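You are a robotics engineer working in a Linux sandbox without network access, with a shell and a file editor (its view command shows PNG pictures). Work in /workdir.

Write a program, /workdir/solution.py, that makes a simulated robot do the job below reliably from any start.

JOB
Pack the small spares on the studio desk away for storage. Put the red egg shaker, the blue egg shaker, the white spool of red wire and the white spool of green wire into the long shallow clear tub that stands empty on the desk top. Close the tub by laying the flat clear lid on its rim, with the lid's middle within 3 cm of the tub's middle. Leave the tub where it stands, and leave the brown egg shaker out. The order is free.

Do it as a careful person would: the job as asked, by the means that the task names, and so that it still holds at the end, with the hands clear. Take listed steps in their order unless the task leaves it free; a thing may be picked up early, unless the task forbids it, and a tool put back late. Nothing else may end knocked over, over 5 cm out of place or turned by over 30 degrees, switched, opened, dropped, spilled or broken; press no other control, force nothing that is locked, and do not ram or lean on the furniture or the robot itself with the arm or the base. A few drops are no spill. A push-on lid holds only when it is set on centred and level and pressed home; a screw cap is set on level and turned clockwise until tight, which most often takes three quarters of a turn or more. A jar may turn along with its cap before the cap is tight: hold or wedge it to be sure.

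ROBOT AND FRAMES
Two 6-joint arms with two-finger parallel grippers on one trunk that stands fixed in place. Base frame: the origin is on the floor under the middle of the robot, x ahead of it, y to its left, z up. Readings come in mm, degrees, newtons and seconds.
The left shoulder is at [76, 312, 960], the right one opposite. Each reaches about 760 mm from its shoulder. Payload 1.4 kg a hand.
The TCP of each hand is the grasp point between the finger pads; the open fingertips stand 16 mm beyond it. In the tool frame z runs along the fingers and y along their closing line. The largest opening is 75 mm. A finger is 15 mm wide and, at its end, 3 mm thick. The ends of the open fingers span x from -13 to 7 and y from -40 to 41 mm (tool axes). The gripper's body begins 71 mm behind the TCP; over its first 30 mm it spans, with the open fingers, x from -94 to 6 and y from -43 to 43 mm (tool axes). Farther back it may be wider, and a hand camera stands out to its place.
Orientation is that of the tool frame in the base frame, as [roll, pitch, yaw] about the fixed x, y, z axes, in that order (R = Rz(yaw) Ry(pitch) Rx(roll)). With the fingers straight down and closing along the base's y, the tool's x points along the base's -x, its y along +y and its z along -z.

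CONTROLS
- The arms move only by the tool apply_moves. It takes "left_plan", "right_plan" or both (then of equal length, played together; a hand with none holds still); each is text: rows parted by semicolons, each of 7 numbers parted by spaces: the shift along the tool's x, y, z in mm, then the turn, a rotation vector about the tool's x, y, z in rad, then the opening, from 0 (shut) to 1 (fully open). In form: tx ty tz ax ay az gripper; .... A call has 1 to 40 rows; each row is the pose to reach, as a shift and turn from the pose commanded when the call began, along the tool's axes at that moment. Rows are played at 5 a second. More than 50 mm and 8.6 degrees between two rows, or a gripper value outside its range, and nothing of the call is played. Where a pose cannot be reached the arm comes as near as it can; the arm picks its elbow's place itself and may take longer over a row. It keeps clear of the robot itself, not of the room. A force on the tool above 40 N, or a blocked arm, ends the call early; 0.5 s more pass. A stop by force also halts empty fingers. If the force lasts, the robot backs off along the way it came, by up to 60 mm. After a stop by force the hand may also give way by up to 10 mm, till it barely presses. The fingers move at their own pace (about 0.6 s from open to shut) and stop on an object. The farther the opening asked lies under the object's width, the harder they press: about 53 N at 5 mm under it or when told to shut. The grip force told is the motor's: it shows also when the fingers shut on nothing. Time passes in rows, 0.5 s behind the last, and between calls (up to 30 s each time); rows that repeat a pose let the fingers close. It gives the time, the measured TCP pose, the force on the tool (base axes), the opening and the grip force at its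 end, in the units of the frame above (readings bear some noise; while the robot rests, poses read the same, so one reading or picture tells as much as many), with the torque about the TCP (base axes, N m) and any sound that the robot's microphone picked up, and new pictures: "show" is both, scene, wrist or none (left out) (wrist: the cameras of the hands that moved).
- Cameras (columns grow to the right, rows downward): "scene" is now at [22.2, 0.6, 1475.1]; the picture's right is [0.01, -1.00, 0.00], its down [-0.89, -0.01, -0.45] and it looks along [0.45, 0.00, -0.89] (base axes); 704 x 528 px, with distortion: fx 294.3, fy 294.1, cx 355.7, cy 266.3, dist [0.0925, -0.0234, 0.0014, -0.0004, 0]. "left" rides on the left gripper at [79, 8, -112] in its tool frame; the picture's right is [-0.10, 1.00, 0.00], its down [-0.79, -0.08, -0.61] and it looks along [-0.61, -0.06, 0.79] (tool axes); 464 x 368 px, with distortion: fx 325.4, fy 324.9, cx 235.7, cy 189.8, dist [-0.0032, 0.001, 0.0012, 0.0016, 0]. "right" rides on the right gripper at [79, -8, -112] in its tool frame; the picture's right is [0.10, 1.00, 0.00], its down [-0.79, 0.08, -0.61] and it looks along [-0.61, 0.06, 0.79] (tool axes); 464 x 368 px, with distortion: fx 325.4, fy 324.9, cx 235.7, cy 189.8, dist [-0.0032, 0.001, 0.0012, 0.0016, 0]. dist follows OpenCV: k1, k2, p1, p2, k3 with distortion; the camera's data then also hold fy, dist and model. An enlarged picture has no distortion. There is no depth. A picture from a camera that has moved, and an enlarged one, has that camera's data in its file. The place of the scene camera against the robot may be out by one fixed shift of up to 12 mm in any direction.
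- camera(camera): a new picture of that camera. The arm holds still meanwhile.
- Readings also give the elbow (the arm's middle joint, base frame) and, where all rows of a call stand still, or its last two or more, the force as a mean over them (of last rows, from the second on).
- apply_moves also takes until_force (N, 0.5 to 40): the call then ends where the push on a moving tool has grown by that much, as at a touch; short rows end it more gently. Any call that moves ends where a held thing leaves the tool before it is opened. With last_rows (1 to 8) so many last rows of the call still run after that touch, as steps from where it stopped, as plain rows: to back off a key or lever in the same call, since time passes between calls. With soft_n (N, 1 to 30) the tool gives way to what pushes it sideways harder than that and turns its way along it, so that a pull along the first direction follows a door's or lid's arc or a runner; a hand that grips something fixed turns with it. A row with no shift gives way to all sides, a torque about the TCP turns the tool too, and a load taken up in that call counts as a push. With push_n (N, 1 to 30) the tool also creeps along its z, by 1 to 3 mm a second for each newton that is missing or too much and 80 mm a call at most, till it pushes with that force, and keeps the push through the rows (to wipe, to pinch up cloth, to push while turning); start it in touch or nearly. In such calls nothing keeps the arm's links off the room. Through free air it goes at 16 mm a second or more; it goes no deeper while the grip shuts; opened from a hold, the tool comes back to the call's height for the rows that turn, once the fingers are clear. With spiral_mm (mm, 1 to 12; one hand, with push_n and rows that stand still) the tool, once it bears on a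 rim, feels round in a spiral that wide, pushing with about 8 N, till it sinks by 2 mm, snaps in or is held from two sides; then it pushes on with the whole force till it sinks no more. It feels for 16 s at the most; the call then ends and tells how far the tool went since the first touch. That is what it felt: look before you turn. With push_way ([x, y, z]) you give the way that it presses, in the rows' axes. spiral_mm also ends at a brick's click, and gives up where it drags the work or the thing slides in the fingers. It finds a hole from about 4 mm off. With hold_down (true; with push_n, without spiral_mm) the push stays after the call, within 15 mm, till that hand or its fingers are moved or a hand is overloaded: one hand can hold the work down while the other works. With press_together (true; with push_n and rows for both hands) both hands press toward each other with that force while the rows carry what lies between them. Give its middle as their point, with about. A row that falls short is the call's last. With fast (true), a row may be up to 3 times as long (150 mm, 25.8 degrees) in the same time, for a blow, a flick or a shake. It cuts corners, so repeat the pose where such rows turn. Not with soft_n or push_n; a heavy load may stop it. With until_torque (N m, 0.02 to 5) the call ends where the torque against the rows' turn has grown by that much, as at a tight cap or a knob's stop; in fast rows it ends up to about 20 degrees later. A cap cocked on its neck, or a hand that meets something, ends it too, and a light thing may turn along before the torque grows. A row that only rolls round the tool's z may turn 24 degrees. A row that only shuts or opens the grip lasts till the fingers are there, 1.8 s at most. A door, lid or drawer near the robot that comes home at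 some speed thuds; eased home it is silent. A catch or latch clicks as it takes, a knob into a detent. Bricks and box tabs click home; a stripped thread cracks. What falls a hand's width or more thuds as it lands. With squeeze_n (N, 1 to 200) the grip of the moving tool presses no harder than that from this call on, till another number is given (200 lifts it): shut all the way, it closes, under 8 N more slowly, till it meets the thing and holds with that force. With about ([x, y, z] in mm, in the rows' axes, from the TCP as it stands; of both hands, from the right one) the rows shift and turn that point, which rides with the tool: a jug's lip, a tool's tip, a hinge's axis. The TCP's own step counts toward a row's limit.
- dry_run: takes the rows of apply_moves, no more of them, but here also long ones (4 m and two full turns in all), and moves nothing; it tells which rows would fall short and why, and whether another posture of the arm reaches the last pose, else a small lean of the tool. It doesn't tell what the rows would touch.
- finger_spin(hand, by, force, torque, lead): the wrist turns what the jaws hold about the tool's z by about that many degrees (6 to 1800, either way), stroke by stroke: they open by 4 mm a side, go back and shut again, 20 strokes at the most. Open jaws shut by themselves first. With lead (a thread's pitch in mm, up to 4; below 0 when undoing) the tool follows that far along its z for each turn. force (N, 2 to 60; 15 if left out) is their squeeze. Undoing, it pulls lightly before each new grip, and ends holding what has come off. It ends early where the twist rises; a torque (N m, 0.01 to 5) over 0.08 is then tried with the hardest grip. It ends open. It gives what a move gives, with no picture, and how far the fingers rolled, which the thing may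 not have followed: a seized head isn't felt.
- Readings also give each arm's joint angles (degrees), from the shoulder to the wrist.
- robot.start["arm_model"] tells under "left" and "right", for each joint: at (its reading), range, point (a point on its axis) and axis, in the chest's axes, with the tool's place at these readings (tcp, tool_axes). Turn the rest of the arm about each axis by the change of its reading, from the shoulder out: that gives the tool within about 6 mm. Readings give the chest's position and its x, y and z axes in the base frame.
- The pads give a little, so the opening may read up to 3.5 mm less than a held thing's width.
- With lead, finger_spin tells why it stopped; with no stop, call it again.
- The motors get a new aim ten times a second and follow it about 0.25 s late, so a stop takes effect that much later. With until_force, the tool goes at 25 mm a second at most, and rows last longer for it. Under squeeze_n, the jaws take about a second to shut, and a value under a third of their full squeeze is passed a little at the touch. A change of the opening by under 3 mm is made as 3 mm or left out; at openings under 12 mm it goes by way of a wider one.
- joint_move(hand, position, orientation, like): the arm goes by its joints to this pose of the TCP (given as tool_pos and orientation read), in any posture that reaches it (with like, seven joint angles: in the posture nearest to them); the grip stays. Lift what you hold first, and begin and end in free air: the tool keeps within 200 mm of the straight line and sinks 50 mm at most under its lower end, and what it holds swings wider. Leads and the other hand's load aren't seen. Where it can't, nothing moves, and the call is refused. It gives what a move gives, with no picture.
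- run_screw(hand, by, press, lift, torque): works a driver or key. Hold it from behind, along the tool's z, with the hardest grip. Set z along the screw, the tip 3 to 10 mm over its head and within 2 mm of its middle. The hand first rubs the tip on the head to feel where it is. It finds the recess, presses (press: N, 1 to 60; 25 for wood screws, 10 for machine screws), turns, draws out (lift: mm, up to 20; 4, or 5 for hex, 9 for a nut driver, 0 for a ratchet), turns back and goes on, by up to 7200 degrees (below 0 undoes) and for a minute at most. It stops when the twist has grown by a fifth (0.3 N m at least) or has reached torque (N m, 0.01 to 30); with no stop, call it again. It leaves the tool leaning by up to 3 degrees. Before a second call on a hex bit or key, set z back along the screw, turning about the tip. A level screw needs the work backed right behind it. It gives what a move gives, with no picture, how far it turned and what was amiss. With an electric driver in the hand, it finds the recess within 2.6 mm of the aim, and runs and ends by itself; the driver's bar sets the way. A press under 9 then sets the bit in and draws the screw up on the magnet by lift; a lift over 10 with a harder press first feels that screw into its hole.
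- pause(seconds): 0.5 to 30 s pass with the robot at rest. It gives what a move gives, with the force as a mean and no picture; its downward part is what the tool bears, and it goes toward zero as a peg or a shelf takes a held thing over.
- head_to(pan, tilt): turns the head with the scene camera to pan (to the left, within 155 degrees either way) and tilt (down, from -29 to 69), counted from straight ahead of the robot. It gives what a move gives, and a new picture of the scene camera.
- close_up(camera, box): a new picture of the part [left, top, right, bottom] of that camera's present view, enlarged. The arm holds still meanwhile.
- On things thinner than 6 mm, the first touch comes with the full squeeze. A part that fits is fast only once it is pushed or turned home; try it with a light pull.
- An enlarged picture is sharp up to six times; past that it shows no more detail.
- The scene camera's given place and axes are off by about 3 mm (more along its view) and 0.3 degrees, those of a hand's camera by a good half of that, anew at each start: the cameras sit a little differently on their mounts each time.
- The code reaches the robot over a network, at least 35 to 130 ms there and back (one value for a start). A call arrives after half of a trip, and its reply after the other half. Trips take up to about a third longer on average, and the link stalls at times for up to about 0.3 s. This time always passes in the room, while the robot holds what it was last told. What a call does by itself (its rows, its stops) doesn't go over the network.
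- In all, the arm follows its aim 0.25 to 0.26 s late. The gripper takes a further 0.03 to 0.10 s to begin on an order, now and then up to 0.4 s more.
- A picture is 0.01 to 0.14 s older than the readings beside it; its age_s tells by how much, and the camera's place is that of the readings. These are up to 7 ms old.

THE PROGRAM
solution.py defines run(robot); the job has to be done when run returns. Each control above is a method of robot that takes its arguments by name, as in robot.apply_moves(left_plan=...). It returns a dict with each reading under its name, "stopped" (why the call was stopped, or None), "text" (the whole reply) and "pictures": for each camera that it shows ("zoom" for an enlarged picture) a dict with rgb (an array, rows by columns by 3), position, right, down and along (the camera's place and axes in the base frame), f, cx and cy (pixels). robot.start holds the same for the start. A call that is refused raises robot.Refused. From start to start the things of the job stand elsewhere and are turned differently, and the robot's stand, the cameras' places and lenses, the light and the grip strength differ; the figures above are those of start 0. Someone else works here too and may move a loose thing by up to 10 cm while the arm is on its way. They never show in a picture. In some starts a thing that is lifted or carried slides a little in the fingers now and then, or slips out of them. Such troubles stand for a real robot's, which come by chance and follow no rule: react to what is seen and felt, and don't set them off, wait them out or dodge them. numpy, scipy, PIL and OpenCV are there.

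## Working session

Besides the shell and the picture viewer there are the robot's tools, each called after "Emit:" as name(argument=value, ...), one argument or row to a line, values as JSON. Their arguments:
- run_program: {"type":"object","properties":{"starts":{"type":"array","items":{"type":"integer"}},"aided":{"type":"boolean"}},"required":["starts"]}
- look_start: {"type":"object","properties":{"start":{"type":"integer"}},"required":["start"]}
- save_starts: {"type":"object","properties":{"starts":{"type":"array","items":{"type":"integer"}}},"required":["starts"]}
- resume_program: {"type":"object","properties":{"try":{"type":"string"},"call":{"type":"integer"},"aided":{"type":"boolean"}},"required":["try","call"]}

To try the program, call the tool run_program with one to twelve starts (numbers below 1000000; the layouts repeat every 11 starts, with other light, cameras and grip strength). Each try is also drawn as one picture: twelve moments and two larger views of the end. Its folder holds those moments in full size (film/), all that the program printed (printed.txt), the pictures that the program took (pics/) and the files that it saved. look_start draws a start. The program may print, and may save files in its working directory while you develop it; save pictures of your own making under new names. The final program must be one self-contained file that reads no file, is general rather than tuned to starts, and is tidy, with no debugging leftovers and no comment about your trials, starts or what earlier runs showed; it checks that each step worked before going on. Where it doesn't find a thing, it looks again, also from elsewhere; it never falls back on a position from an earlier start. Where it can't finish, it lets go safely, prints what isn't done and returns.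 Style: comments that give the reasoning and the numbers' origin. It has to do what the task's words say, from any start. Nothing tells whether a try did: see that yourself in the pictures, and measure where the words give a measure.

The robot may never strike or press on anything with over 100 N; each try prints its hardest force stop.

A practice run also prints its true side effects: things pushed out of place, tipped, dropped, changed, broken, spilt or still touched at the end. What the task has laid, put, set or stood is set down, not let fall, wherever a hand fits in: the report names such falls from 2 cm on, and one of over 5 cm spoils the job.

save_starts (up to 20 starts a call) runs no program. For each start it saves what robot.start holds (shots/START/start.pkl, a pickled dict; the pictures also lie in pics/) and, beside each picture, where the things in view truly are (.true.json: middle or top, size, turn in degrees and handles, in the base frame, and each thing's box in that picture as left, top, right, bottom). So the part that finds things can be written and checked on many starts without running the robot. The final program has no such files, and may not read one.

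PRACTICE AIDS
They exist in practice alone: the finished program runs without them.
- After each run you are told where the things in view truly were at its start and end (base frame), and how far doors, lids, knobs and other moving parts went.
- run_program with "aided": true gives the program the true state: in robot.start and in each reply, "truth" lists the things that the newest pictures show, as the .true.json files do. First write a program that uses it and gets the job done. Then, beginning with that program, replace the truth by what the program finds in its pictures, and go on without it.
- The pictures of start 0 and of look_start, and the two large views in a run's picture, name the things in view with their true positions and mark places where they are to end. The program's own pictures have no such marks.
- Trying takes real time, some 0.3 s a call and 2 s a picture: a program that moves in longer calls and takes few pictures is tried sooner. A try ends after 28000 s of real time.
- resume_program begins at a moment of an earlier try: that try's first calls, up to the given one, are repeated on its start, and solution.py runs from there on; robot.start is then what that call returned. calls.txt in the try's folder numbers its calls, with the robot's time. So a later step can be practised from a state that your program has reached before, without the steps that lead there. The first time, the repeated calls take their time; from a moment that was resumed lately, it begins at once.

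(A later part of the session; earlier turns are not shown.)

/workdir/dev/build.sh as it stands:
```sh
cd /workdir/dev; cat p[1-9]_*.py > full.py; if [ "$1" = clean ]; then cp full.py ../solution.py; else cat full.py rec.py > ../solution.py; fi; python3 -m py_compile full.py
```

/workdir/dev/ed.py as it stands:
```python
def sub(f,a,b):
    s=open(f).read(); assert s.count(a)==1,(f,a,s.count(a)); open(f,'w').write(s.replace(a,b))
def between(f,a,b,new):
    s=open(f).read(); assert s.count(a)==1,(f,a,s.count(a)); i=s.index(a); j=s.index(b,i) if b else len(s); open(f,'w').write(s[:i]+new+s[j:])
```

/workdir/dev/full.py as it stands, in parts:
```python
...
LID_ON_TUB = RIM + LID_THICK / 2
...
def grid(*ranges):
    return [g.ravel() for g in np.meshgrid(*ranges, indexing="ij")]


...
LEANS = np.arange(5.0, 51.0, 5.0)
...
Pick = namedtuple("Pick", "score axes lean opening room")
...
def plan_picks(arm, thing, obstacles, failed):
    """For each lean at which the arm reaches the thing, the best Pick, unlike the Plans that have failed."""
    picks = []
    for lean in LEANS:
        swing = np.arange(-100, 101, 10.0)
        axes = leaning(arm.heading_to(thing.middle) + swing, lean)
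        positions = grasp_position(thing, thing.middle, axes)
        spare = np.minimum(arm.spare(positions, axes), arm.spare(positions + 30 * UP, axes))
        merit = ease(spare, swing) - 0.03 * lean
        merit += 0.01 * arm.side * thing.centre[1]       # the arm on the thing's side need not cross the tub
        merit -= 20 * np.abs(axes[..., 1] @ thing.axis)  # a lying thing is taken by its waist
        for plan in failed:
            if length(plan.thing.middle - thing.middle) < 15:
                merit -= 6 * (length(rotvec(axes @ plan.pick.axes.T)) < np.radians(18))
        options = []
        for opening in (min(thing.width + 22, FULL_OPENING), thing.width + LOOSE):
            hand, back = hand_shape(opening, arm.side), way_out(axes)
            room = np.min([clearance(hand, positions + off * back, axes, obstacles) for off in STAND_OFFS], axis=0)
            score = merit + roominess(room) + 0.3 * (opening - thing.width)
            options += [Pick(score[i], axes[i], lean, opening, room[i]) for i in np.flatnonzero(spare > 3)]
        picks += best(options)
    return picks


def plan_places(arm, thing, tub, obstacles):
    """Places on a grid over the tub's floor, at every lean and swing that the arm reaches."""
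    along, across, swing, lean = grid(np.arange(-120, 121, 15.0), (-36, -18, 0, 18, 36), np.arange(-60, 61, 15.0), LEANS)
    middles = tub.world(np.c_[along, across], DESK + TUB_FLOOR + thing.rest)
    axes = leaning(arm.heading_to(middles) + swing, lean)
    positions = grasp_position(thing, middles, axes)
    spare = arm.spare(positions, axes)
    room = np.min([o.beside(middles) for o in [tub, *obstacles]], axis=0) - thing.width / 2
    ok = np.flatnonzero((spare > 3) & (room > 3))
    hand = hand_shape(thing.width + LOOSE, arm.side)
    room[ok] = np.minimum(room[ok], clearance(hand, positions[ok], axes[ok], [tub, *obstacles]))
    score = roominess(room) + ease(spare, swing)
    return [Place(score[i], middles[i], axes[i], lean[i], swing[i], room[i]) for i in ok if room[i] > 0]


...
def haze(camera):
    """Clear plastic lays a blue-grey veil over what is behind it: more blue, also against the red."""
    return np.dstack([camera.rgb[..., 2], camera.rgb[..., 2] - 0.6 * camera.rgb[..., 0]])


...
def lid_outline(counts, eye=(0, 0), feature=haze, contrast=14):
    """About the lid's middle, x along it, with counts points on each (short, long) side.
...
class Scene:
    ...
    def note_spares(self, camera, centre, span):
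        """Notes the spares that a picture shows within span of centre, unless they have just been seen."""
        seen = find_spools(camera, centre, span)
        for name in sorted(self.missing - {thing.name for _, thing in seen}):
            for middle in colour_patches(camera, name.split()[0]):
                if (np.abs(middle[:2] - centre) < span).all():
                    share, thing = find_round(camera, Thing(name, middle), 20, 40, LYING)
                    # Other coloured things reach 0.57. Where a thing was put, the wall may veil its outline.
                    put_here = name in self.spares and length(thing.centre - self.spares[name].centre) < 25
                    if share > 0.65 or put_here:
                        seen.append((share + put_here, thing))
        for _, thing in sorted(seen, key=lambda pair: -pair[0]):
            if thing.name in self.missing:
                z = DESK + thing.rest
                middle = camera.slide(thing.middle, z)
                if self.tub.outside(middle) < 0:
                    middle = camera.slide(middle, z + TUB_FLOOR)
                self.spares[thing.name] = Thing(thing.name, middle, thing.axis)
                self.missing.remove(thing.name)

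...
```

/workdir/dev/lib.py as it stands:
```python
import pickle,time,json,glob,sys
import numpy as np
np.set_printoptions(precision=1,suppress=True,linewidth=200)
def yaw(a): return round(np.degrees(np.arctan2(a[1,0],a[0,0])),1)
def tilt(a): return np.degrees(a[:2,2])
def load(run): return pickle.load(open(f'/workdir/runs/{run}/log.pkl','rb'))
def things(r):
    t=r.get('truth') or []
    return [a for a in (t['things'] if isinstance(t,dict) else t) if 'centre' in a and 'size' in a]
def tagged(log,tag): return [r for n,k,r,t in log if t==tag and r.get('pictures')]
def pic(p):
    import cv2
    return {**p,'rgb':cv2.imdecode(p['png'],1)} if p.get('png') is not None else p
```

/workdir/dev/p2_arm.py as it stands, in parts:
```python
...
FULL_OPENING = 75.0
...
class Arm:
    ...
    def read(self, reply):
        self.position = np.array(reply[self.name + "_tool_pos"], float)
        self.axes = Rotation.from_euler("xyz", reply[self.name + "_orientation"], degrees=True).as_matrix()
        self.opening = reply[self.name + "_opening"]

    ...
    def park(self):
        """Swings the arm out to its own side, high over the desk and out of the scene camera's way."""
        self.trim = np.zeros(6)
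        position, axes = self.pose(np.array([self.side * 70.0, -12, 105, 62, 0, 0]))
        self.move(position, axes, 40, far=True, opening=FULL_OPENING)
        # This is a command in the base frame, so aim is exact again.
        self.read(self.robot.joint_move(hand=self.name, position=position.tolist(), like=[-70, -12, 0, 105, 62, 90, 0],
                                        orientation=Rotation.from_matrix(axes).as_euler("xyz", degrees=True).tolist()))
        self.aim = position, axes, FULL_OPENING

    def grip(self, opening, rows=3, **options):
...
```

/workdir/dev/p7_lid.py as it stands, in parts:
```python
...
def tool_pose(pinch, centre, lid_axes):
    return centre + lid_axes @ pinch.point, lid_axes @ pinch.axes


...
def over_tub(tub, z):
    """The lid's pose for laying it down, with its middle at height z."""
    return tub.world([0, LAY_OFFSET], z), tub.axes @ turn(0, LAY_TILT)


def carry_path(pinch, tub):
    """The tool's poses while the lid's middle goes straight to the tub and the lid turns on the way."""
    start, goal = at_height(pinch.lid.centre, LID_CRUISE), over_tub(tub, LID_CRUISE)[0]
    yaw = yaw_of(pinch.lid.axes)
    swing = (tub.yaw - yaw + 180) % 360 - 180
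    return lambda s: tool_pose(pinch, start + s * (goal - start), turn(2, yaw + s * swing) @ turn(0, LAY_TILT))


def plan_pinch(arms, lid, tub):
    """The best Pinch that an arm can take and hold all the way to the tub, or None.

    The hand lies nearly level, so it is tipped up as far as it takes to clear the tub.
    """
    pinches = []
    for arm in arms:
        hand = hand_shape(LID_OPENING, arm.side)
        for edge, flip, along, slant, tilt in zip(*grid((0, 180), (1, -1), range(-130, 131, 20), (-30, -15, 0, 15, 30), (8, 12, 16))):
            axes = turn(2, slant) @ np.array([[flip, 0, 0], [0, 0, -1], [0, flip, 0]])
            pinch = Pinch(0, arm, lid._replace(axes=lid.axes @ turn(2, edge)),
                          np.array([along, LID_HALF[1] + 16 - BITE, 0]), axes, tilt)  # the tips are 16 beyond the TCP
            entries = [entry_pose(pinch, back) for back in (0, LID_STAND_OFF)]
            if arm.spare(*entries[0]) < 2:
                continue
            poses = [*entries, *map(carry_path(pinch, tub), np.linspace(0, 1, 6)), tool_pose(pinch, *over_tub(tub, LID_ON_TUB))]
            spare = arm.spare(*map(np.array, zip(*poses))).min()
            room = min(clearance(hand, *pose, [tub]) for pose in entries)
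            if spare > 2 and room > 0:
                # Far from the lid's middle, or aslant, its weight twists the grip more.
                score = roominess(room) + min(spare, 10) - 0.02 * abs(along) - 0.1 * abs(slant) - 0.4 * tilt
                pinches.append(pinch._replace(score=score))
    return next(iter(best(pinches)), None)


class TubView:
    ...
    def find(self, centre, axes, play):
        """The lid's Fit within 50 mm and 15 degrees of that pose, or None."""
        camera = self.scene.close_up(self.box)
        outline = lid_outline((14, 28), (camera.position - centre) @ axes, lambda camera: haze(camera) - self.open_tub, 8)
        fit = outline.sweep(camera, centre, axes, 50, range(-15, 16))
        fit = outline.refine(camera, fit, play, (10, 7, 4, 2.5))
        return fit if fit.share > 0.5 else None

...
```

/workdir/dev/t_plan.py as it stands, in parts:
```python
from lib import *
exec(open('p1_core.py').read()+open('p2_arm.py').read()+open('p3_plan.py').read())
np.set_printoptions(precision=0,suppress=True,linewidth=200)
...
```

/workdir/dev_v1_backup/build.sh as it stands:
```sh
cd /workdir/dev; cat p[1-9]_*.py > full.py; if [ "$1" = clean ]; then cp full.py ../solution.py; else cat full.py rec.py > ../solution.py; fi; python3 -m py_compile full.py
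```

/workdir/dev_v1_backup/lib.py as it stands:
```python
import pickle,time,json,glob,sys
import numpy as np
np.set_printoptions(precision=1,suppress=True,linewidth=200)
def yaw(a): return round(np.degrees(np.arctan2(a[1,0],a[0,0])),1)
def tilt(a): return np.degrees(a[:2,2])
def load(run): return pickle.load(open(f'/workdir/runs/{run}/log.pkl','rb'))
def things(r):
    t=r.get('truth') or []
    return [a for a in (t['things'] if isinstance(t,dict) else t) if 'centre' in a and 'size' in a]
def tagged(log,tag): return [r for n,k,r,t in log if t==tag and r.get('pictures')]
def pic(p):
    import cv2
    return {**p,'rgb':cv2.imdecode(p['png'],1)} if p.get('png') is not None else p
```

Emit:
run_program(
  starts=[99,105,108],
  aided=true,
)

```text
start 99: the program ran to its end; ended at 578 s after 301 calls; force stops 0; side effects: none; picture: runs/025_start99/film.png
truly, at the start (base frame, mm): wire spool middle [456.0, 379.0, 835.0], turned 134.0 degrees; clear tub top [530.0, 50.0, 823.0], turned 0.0 degrees; egg shaker middle [559.0, 335.0, 848.0], turned 56.0 degrees; egg shaker middle [488.0, -178.0, 848.0], turned -135.0 degrees; wire spool middle [596.0, -216.0, 835.0], turned 10.0 degrees; tub lid middle [510.0, -370.0, 873.0], turned -90.0 degrees; clear tub middle [530.0, 50.0, 857.0], turned 0.0 degrees; fuse box middle [510.0, -370.0, 845.0], turned -90.0 degrees; white note key middle [479.0, 537.0, 610.0], slid to -0.0 (shut 0.0, open 9.0); white note key middle [479.0, 561.0, 610.0], slid to -0.0 (shut 0.0, open 9.0); white note key middle [487.0, 512.0, 610.0], slid to -0.0 (shut 0.0, open 9.0); white note key middle [487.0, 492.0, 610.0], slid to -0.0 (shut 0.0, open 9.0); step thirteen pad button middle [338.0, -420.0, 587.0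], slid to -0.0 (shut 0.0, open 3.0); white note key middle [479.0, 467.0, 610.0], slid to -0.0 (shut 0.0, open 9.0); white note key middle [487.0, 586.0, 610.0], slid to -0.0 (shut 0.0, open 9.0); white note key middle [479.0, -262.0, 610.0], slid to -0.0 (shut 0.0, open 9.0)
truly, at the end (base frame, mm): wire spool middle [508.0, 110.0, 839.0], turned 135.0 degrees; clear tub top [530.0, 50.0, 823.0], turned 0.0 degrees; egg shaker middle [567.0, 138.0, 852.0], turned 50.0 degrees; egg shaker middle [508.0, -26.0, 852.0], turned -49.0 degrees; wire spool middle [532.0, 33.0, 839.0], turned 86.0 degrees; tub lid middle [528.0, 49.0, 898.0], turned 0.0 degrees; clear tub middle [530.0, 50.0, 857.0], turned 0.0 degrees; guitar pick middle [380.0, -639.0, 821.0], turned -90.0 degrees; copper tumbler middle [440.0, -675.0, 888.0], turned -90.0 degrees; fuse box middle [510.0, -370.0, 845.0], turned -90.0 degrees
truly, parts that move: white note key slides from 0 (shut) to 9 (open) mm: -0 at the start, -0 to -0 on the way, -0 at the end; step thirteen pad button slides from 0 (shut) to 3 (open) mm: -0 at the start, -0 to -0 on the way, -0 at the end; step nine pad button slides from 0 (shut) to 3 (open) mm: -0 at the start, -0 to -0 on the way, -0 at the end; step fourteen pad button slides from 0 (shut) to 3 (open) mm: -0 at the start, -0 to -0 on the way, -0 at the end; step five pad button slides from 0 (shut) to 3 (open) mm: -0 at the start, -0 to -0 on the way, -0 at the end; filter box high knob turns from 0 (shut) to 270 (open) degrees: 135 at the start, 135 to 135 on the way, 135 at the end; filter box mid knob turns from 0 (shut) to 270 (open) degrees: 135 at the start, 135 to 135 on the way, 135 at the end; filter box low knob turns from 0 (shut) to 270 (open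) degrees: 135 at the start, 135 to 135 on the way, 135 at the end
Trying again: the tub has been moved.
hands saw {'red spool': array([509., 108., 838.]), 'red egg': array([509., -28., 849.]), 'blue egg': array([571., 330., 846.]), 'green spool': array([ 601., -210.,  835.])} missing set()
hands saw {'red spool': array([509., 110., 838.]), 'red egg': array([508., -27., 849.]), 'blue egg': array([568., 138., 849.]), 'green spool': array([ 601., -211.,  835.])} missing set()
Trying again: the lid is not to be seen over the tub.
The lid lies 2 mm from the tub's middle, turned by 0.1 degrees.

start 105: the program ran to its end; ended at 584 s after 296 calls; force stops 0; side effects: none; picture: runs/025_start105/film.png
truly, at the start (base frame, mm): wire spool middle [446.0, 316.0, 835.0], turned 173.0 degrees; clear tub top [530.0, 50.0, 823.0], turned 0.0 degrees; egg shaker middle [518.0, 287.0, 848.0], turned -176.0 degrees; egg shaker middle [438.0, -204.0, 848.0], turned -84.0 degrees; wire spool middle [596.0, -192.0, 835.0], turned -40.0 degrees; tub lid middle [510.0, -370.0, 873.0], turned -90.0 degrees; clear tub middle [530.0, 50.0, 857.0], turned 0.0 degrees; fuse box middle [510.0, -370.0, 845.0], turned -90.0 degrees; controller d key middle [479.0, 302.0, 610.0], slid to -0.0 (shut 0.0, open 9.0); controller e key middle [487.0, 277.0, 610.0], slid to -0.0 (shut 0.0, open 9.0); controller c key middle [487.0, 328.0, 610.0], slid to -0.0 (shut 0.0, open 9.0); controller f key middle [487.0, 257.0, 610.0], slid to -0.0 (shut 0.0, open 9.0); white note key middle [487.0, 348.0, 610.0], slid to -0.0 (shut 0.0, open 9.0); black note key middle [521.0, 291.0, 617.0], slid to -0.0 (shut 0.0, open 9.0); black note key middle [521.0, 314.0, 617.0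], slid to -0.0 (shut 0.0, open 9.0); controller g key middle [479.0, 232.0, 610.0], slid to -0.0 (shut 0.0, open 9.0)
truly, at the end (base frame, mm): wire spool middle [515.0, 113.0, 839.0], turned 164.0 degrees; clear tub top [530.0, 50.0, 823.0], turned 0.0 degrees; egg shaker middle [507.0, 178.0, 852.0], turned 21.0 degrees; egg shaker middle [514.0, -25.0, 852.0], turned -77.0 degrees; wire spool middle [531.0, 36.0, 839.0], turned -46.0 degrees; tub lid middle [532.0, 52.0, 898.0], turned 1.0 degrees; clear tub middle [530.0, 50.0, 857.0], turned 0.0 degrees; guitar pick middle [380.0, -639.0, 821.0], turned -90.0 degrees; copper tumbler middle [440.0, -675.0, 888.0], turned -90.0 degrees; fuse box middle [510.0, -370.0, 845.0], turned -90.0 degrees
truly, parts that move: controller d key slides from 0 (shut) to 9 (open) mm: -0 at the start, -0 to -0 on the way, -0 at the end; controller e key slides from 0 (shut) to 9 (open) mm: -0 at the start, -0 to -0 on the way, -0 at the end; controller c key slides from 0 (shut) to 9 (open) mm: -0 at the start, -0 to -0 on the way, -0 at the end; controller f key slides from 0 (shut) to 9 (open) mm: -0 at the start, -0 to -0 on the way, -0 at the end; white note key slides from 0 (shut) to 9 (open) mm: -0 at the start, -0 to -0 on the way, -0 at the end; black note key slides from 0 (shut) to 9 (open) mm: -0 at the start, -0 to -0 on the way, -0 at the end; controller g key slides from 0 (shut) to 9 (open) mm: -0 at the start, -0 to -0 on the way, -0 at the end; step thirteen pad button slides from 0 (shut) to 3 (open) mm: -0 at the start, -0 to -0 on the way, -0 at the end
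Trying again: the tub has been moved.
hands saw {'red spool': array([517., 110., 838.]), 'red egg': array([514., -28., 849.]), 'blue egg': array([531., 277., 846.]), 'green spool': array([ 591., -192.,  835.])} missing set()
hands saw {'red spool': array([517., 110., 838.]), 'red egg': array([514., -28., 849.]), 'blue egg': array([510., 175., 849.]), 'green spool': array([ 591., -193.,  835.])} missing set()
Trying again: the lid is not to be seen over the tub.
The lid lies 3 mm from the tub's middle, turned by 0.5 degrees.

start 108: the program ran to its end; ended at 874 s after 430 calls; force stops 0; side effects: none; picture: runs/025_start108/film.png
truly, at the start (base frame, mm): wire spool middle [549.0, 352.0, 835.0], turned -161.0 degrees; clear tub top [590.0, 76.0, 823.0], turned 7.0 degrees; egg shaker middle [663.0, 308.0, 848.0], turned 40.0 degrees; egg shaker middle [526.0, -276.0, 848.0], turned -76.0 degrees; wire spool middle [616.0, -262.0, 835.0], turned 128.0 degrees; tub lid middle [560.0, -420.0, 873.0], turned -90.0 degrees; clear tub middle [590.0, 76.0, 857.0], turned 7.0 degrees; fuse box middle [560.0, -420.0, 845.0], turned -90.0 degrees; white note key middle [529.0, 511.0, 610.0], slid to -0.0 (shut 0.0, open 9.0); white note key middle [529.0, 487.0, 610.0], slid to -0.0 (shut 0.0, open 9.0); white note key middle [537.0, 536.0, 610.0], slid to -0.0 (shut 0.0, open 9.0); white note key middle [529.0, 581.0, 610.0], slid to -0.0 (shut 0.0, open 9.0); white note key middle [537.0, 556.0, 610.0], slid to -0.0 (shut 0.0, open 9.0); white note key middle [537.0, 462.0, 610.0], slid to -0.0 (shut 0.0, open 9.0); white note key middle [537.0, 442.0, 610.0], slid to -0.0 (shut 0.0, open 9.0); white note key middle [529.0, 417.0, 610.0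], slid to -0.0 (shut 0.0, open 9.0)
truly, at the end (base frame, mm): wire spool middle [558.0, 152.0, 839.0], turned -154.0 degrees; clear tub top [590.0, 76.0, 823.0], turned 7.0 degrees; egg shaker middle [610.0, 73.0, 852.0], turned 0.0 degrees; egg shaker middle [614.0, 1.0, 852.0], turned -139.0 degrees; wire spool middle [563.0, -26.0, 839.0], turned -161.0 degrees; tub lid middle [589.0, 74.0, 898.0], turned 7.0 degrees; clear tub middle [590.0, 76.0, 857.0], turned 7.0 degrees; guitar pick middle [430.0, -689.0, 821.0], turned -90.0 degrees; copper tumbler middle [490.0, -725.0, 888.0], turned -90.0 degrees
truly, parts that move: white note key slides from 0 (shut) to 9 (open) mm: -0 at the start, -0 to -0 on the way, -0 at the end; step thirteen pad button slides from 0 (shut) to 3 (open) mm: -0 at the start, -0 to -0 on the way, -0 at the end; step nine pad button slides from 0 (shut) to 3 (open) mm: -0 at the start, -0 to -0 on the way, -0 at the end; black note key slides from 0 (shut) to 9 (open) mm: -0 at the start, -0 to -0 on the way, -0 at the end; filter box mid knob turns from 0 (shut) to 270 (open) degrees: 135 at the start, 135 to 135 on the way, 135 at the end; filter box low knob turns from 0 (shut) to 270 (open) degrees: 135 at the start, 135 to 135 on the way, 135 at the end; filter box high knob turns from 0 (shut) to 270 (open) degrees: 135 at the start, 135 to 135 on the way, 135 at the end; controller b key slides from 0 (shut) to 9 (open) mm: -0 at the start, -0 to -0 on the way, -0 at the end
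Trying again: the tub has been moved.
hands saw {'red egg': array([619.,   0., 849.]), 'red spool': array([563., 152., 838.]), 'blue egg': array([701., 313., 846.]), 'green spool': array([ 620., -266.,  835.])} missing set()
hands saw {'red egg': array([619.,   0., 849.]), 'red spool': array([562., 152., 838.]), 'green spool': array([568., -26., 838.]), 'blue egg': array([700., 314., 846.])} missing set()
Trying again: the blue egg is not where it was seen.
hands saw {'red egg': array([619.,   0., 849.]), 'red spool': array([562., 152., 838.]), 'green spool': array([568., -26., 838.]), 'blue egg': array([700., 314., 846.])} missing set()
Trying again: the blue egg is not where it was seen.
hands saw {'red egg': array([619.,   0., 849.]), 'red spool': array([562., 152., 838.]), 'green spool': array([568., -26., 838.]), 'blue egg': array([699., 314., 846.])} missing set()
Trying again: the blue egg is not where it was seen.
hands saw {'red egg': array([619.,   0., 849.]), 'red spool': array([562., 152., 838.]), 'green spool': array([568., -27., 838.]), 'blue egg': array([700., 313., 846.])} missing set()
Trying again: the lid is not to be seen over the tub.
The lid lies 2 mm from the tub's middle, turned by -0.4 degrees.
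```

```bash
cd /workdir/dev; python3 - <<'EOF'
from lib import *
for run in('025_start99','025_start105','025_start108'):
    log=load(run);on=0
    for i,(n,k,r,t) in enumerate(log):
        if 'put_lid_back' in t and 'carry' not in t: on=4
        if on and n=='apply_moves':
            on-=1;L=[t for t in things(r) if t['name']=='tub lid']
            print(run,i,t.split('/')[2],r['left_tool_pos'],r['left_orientation'],r['left_force'],r['left_opening'],[l for l in r['text'].split('\n') if not l.startswith(('left_','right_','chest','head','t:','left joints'))],L and (L[0]['centre'],L[0]['yaw'],L[0]['tilt']))
EOF
python3 t25.py 025 | head -8; python3 t27.py 025 | head -24; sh build.sh
```

```text
025_start99 284 put_lid_back [437.9, -289.8, 922.9] [102.2, 0.3, -0.1] [-3.3, 5.6, 0.1] 5.2 [] ([511.0, -372.0, 890.0], -89.0, 15)
025_start99 285 put_lid_back [438.9, -292.7, 903.9] [101.0, -1.2, -0.4] [-2.8, 4.6, 1.6] 71.0 [] ([511.0, -372.0, 873.0], -90.0, 0)
025_start99 286 release_lid [439.5, -255.0, 913.8] [99.7, -2.4, -0.2] [4.0, -6.2, -3.9] 71.0 [] ([511.0, -372.0, 873.0], -90.0, 0)
025_start99 287 withdraw [438.8, -254.8, 960.1] [98.6, -3.4, -0.2] [0.5, 0.9, -2.8] 71.0 [] ([511.0, -372.0, 873.0], -90.0, 0)
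025_start99 288 withdraw [438.2, -255.0, 981.6] [97.6, -4.3, -0.2] [-0.5, 0.7, -4.2] 71.0 [] ([511.0, -372.0, 873.0], -90.0, 0)
025_start105 280 put_lid_back [443.1, -297.5, 942.1] [103.5, -2.6, -0.5] [-7.2, 7.7, 2.2] 5.2 [] ([515.0, -371.0, 893.0], -88.0, 17)
025_start105 281 put_lid_back [443.5, -295.1, 901.0] [104.7, -1.4, 0.1] [-0.6, -0.8, 2.3] 71.0 [] ([514.0, -371.0, 873.0], -88.0, 0)
025_start105 282 release_lid [444.8, -257.3, 911.3] [103.3, -2.5, 0.0] [3.5, -5.2, -1.8] 71.0 [] ([514.0, -371.0, 873.0], -88.0, 0)
025_start105 283 withdraw [446.8, -257.4, 961.2] [102.3, -3.4, 0.1] [0.7, -1.4, -1.8] 71.0 [] ([514.0, -371.0, 873.0], -88.0, 0)
025_start105 284 withdraw [447.3, -258.0, 983.0] [101.1, -4.5, -0.2] [-1.0, -0.7, -2.6] 71.0 [] ([514.0, -371.0, 873.0], -88.0, 0)
025_start108 433 put_lid_back [471.5, -335.9, 933.4] [97.6, 0.1, 0.1] [-5.5, 8.5, 1.1] 5.4 [] ([567.0, -419.0, 887.0], -89.0, 12)
025_start108 434 put_lid_back [470.8, -337.1, 908.8] [97.2, -0.9, -0.4] [4.0, -5.8, -0.3] 68.3 [] ([566.0, -418.0, 873.0], -88.0, 0)
025_start108 435 release_lid [470.8, -298.1, 911.6] [96.7, -1.2, -0.2] [4.4, -7.2, -2.2] 68.3 [] ([566.0, -418.0, 873.0], -88.0, 0)
025_start108 436 withdraw [471.0, -297.9, 950.9] [96.8, -1.3, -0.2] [3.3, -3.1, -2.8] 68.3 [] ([566.0, -418.0, 873.0], -88.0, 0)
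025_start108 437 withdraw [471.8, -297.9, 977.2] [96.3, -1.7, -0.2] [-1.9, 1.2, -2.4] 68.3 [] ([566.0, -418.0, 873.0], -88.0, 0)
12 read [-0.8  0.3] [1.6 0.8] true [-2.   1.5] [3.2 4.4]
l read [-0.5  0.2] [1.3 0.6] true-read [-2.6  5.1] [3.5 3.2]
r read [-1.1  0.3] [1.8 0.9] true-read [ 0.3 -2.6] [2.3 2.1]
108 180 r w [-3.6  0.5] [-4.5 -5.1] 16 4 2 33 1 30 34 10
105 235 r w [-2.7 -1.1] [-2.3 -1.3] 50 7 3 27 1 28 37 1
t99 243 r w [2.1 1.4] [ 1.  -3.2] 52 7 2 32 2 32 35 1
t99 175 l e [-2.   1.2] [-3.7  1.7] 27 9 2 55 1 33 59 1
108 389 l e [ 1.6 -0.3] [-3.5  9.8] 41 13 2 47 2 32 36 5
585 min [-70.4 -13.2  26.5 -66.4 -67.9 -95.1] max [ 70.4  82.2 125.8  86.   41.3 103.9] sd [0.2 0.8 0.7 0.6 0.3 0.3]
70 15 [0.1 0.4 0.8]
72 27 [0.1 0.5 0.7]
74 10 [0.3 0.5 0.6]
76 3 [-0.3  0.7  0.9]
78 26 [-0.1  0.3  0.9]
80 4 [0.  0.2 0.2]
82 26 [0.3 0.7 0.8]
84 23 [0.2 0.5 1.2]
86 0 
105 302 l persist [-52.3  60.5  70.6 -26.7  35.4  98.7] -29.5
others
105 230 r rise [  6.3  51.8  30.   73.  -27.8 -61.5] [-0.1 -2.7  3.2 -2.5 -0.6  0.1]
```

```bash
cd /workdir/dev; cat slips.py; python3 slips.py 016 017 018 023 024 025
```

```text
from lib import *
import os
# slip-outs and things moved by others
for d in sorted(sum([glob.glob('/workdir/runs/'+a+'*') for a in sys.argv[1:]],[])):
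    run=d.split('/')[-1]
    if not os.path.exists(d+'/log.pkl'):continue
    log=load(run);plan=None
    for i,(n,k,r,tag) in enumerate(log):
        if n=='note' and k['what']=='plan_packing' and k['v'][0]: plan=k['v'][0][0]
        if n=='apply_moves' and r['stopped'] and 'left the tool' in r['stopped']:
            a='left' if 'left_plan' in k else 'right';tcp=np.array(r[a+'_tool_pos']);nm='tub lid' if 'lid' in tag else 'egg shaker' if 'egg' in plan['thing']['name'] else 'wire spool'
            def at(r):
                t=min([t for t in things(r) if t['name']==nm],key=lambda t:np.linalg.norm((t['centre']-tcp)[:2]),default=None);return t and (t['centre'],t['tilt'])
            j=next(j for j in range(i,len(log)) if 'list_spares' in log[j][3] or 'find_resting' in log[j][3])
            b=max(j for j in range(i) if log[j][0]=='apply_moves')
            print(run,i,nm,tag.split('/')[2:5],'from',np.array(log[b][2][a+'_tool_pos']),at(log[b][2]),'stop',tcp,at(r),'later',at(log[j][2]))
016_start48 64 wire spool ['carry_into_tub', 'rise', 'reach'] from [550.6 270.  835.6] ([551.0, 271.0, 835.0], 0) stop [550.6 269.7 877.3] ([556.0, 261.0, 835.0], 0) later ([556.0, 261.0, 835.0], 0)
016_start50 70 egg shaker ['carry_into_tub', 'rise', 'reach'] from [ 441.9 -200.5  846.3] ([439.0, -200.0, 848.0], 0) stop [ 442.6 -200.8  885.4] ([438.0, -200.0, 848.0], 0) later ([436.0, -198.0, 848.0], 0)
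016_start53 151 egg shaker ['carry_into_tub', 'rise', 'reach'] from [667.2 306.8 857.3] ([663.0, 308.0, 848.0], 0) stop [668.  305.7 901.4] ([693.0, 284.0, 841.0], 97) later ([693.0, 284.0, 841.0], 97)
017_start58 141 wire spool ['carry_into_tub', 'rise', 'reach'] from [ 650.  -261.6  875.9] ([652.0, -263.0, 865.0], 2) stop [ 649.7 -261.2  956.5] ([651.0, -254.0, 835.0], 0) later ([651.0, -254.0, 835.0], 0)
017_start62 156 egg shaker ['carry_into_tub', 'rise', 'reach'] from [593.2 312.3 880.1] ([594.0, 316.0, 886.0], 1) stop [593.8 312.1 944.8] ([597.0, 361.0, 843.0], 70) later ([597.0, 361.0, 843.0], 70)
017_start62 183 egg shaker ['carry_into_tub', 'rise', 'reach'] from [602.3 355.8 888.4] ([599.0, 359.0, 886.0], 71) stop [604.  354.8 955.4] ([650.0, 346.0, 841.0], 94) later ([661.0, 341.0, 841.0], 97)
017_start66 139 wire spool ['carry_into_tub', 'rise', 'reach'] from [ 594.9 -220.9  843.6] ([596.0, -216.0, 835.0], 0) stop [ 593.4 -220.7  877. ] ([590.0, -214.0, 835.0], 0) later ([590.0, -214.0, 835.0], 0)
018_start69 241 wire spool ['carry_into_tub', 'rise', 'reach'] from [ 650.1 -262.7  871.2] ([653.0, -264.0, 860.0], 4) stop [ 660.9 -261.1  895.6] ([665.0, -260.0, 835.0], 0) later ([665.0, -260.0, 835.0], 0)
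018_start75 282 tub lid ['pinch_lid', 'move', 'follow'] from [ 455.6 -334.2  890. ] ([556.0, -430.0, 873.0], 0) stop [ 451.8 -337.5  913.6] ([538.0, -438.0, 877.0], 5) later ([544.0, -436.0, 873.0], 0)
024_start90 142 wire spool ['carry_into_tub', 'rise', 'reach'] from [ 553.2 -194.4  854. ] ([554.0, -187.0, 835.0], 0) stop [ 552.9 -195.1  891.9] ([550.0, -188.0, 835.0], 0) later ([553.0, -187.0, 835.0], 0)
```

```bash
cd /workdir/dev; cat > /tmp/e.py <<'EOF'
from ed import *
f='p3_plan.py'
sub(f,'''            options += [Pick(score[i], axes[i], lean, opening, room[i]) for i in np.flatnonzero(spare > 3)]
''','''            usable = (spare > 3) & (room > -15)  # the hand may brush past something, but not shove it
            options += [Pick(score[i], axes[i], lean, opening, room[i]) for i in np.flatnonzero(usable)]
''')
sub(f,'''    along, across, swing, lean = grid(np.arange(-120, 121, 15.0), (-36, -18, 0, 18, 36), np.arange(-60, 61, 15.0), LEANS)
''','''    along, across, swing, lean = grid(range(-120, 121, 15), range(-36, 37, 18), range(-60, 61, 15), LEANS)
''')
f='p2_arm.py'
sub(f,'''        self.read(self.robot.joint_move(hand=self.name, position=position.tolist(), like=[-70, -12, 0, 105, 62, 90, 0],
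                                        orientation=Rotation.from_matrix(axes).as_euler("xyz", degrees=True).tolist()))
        self.aim = position, axes, FULL_OPENING
''','''        orientation = Rotation.from_matrix(axes).as_euler("xyz", degrees=True)
        with suppress(self.robot.Refused):
            self.read(self.robot.joint_move(hand=self.name, position=position.tolist(),
                                            orientation=orientation.tolist(), like=[-70, -12, 0, 105, 62, 90, 0]))
            self.aim = position, axes, FULL_OPENING
''')
f='p7_lid.py'
sub(f,'''        for edge, flip, along, slant, tilt in zip(*grid((0, 180), (1, -1), range(-130, 131, 20), (-30, -15, 0, 15, 30), (8, 12, 16))):
''','''        options = (0, 180), (1, -1), range(-130, 131, 20), range(-30, 31, 15), (8, 12, 16)
        for edge, flip, along, slant, tilt in zip(*grid(*options)):
''')
sub(f,'''            poses = [*entries, *map(carry_path(pinch, tub), np.linspace(0, 1, 6)), tool_pose(pinch, *over_tub(tub, LID_ON_TUB))]
''','''            carried = map(carry_path(pinch, tub), np.linspace(0, 1, 6))
            poses = [*entries, *carried, tool_pose(pinch, *over_tub(tub, LID_ON_TUB))]
''')
sub(f,'''        outline = lid_outline((14, 28), (camera.position - centre) @ axes, lambda camera: haze(camera) - self.open_tub, 8)
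''','''        eye = (camera.position - centre) @ axes
        outline = lid_outline((14, 28), eye, lambda camera: haze(camera) - self.open_tub, contrast=8)
''')
sub('p5_eyes.py','# Other coloured things reach 0.57. Where a thing was put, the wall may veil its outline.','# Things of other shapes match under 0.6. Where a thing was put, the wall may veil its outline.')
EOF
PYTHONPATH=. python3 /tmp/e.py; sh build.sh; awk 'length>120{print FILENAME": "FNR": "length}' p*.py; python3 -m pyflakes full.py 2>&1 | head; python3 - <<'EOF'
import ast,re
s=open('/workdir/dev/full.py').read();t=ast.parse(s)
names=set()
for n in ast.walk(t):
    if isinstance(n,(ast.FunctionDef,ast.ClassDef)):names.add(n.name)
    if isinstance(n,ast.Name) and isinstance(n.ctx,ast.Store):names.add(n.id)
    if isinstance(n,ast.Attribute) and isinstance(n.ctx,ast.Store):names.add(n.attr)
print([n for n in names if len(re.findall(r'\b'+n+r'\b',s))<2])
EOF
```

```text
python3.13: No module named pyflakes
['tilt_of']
```

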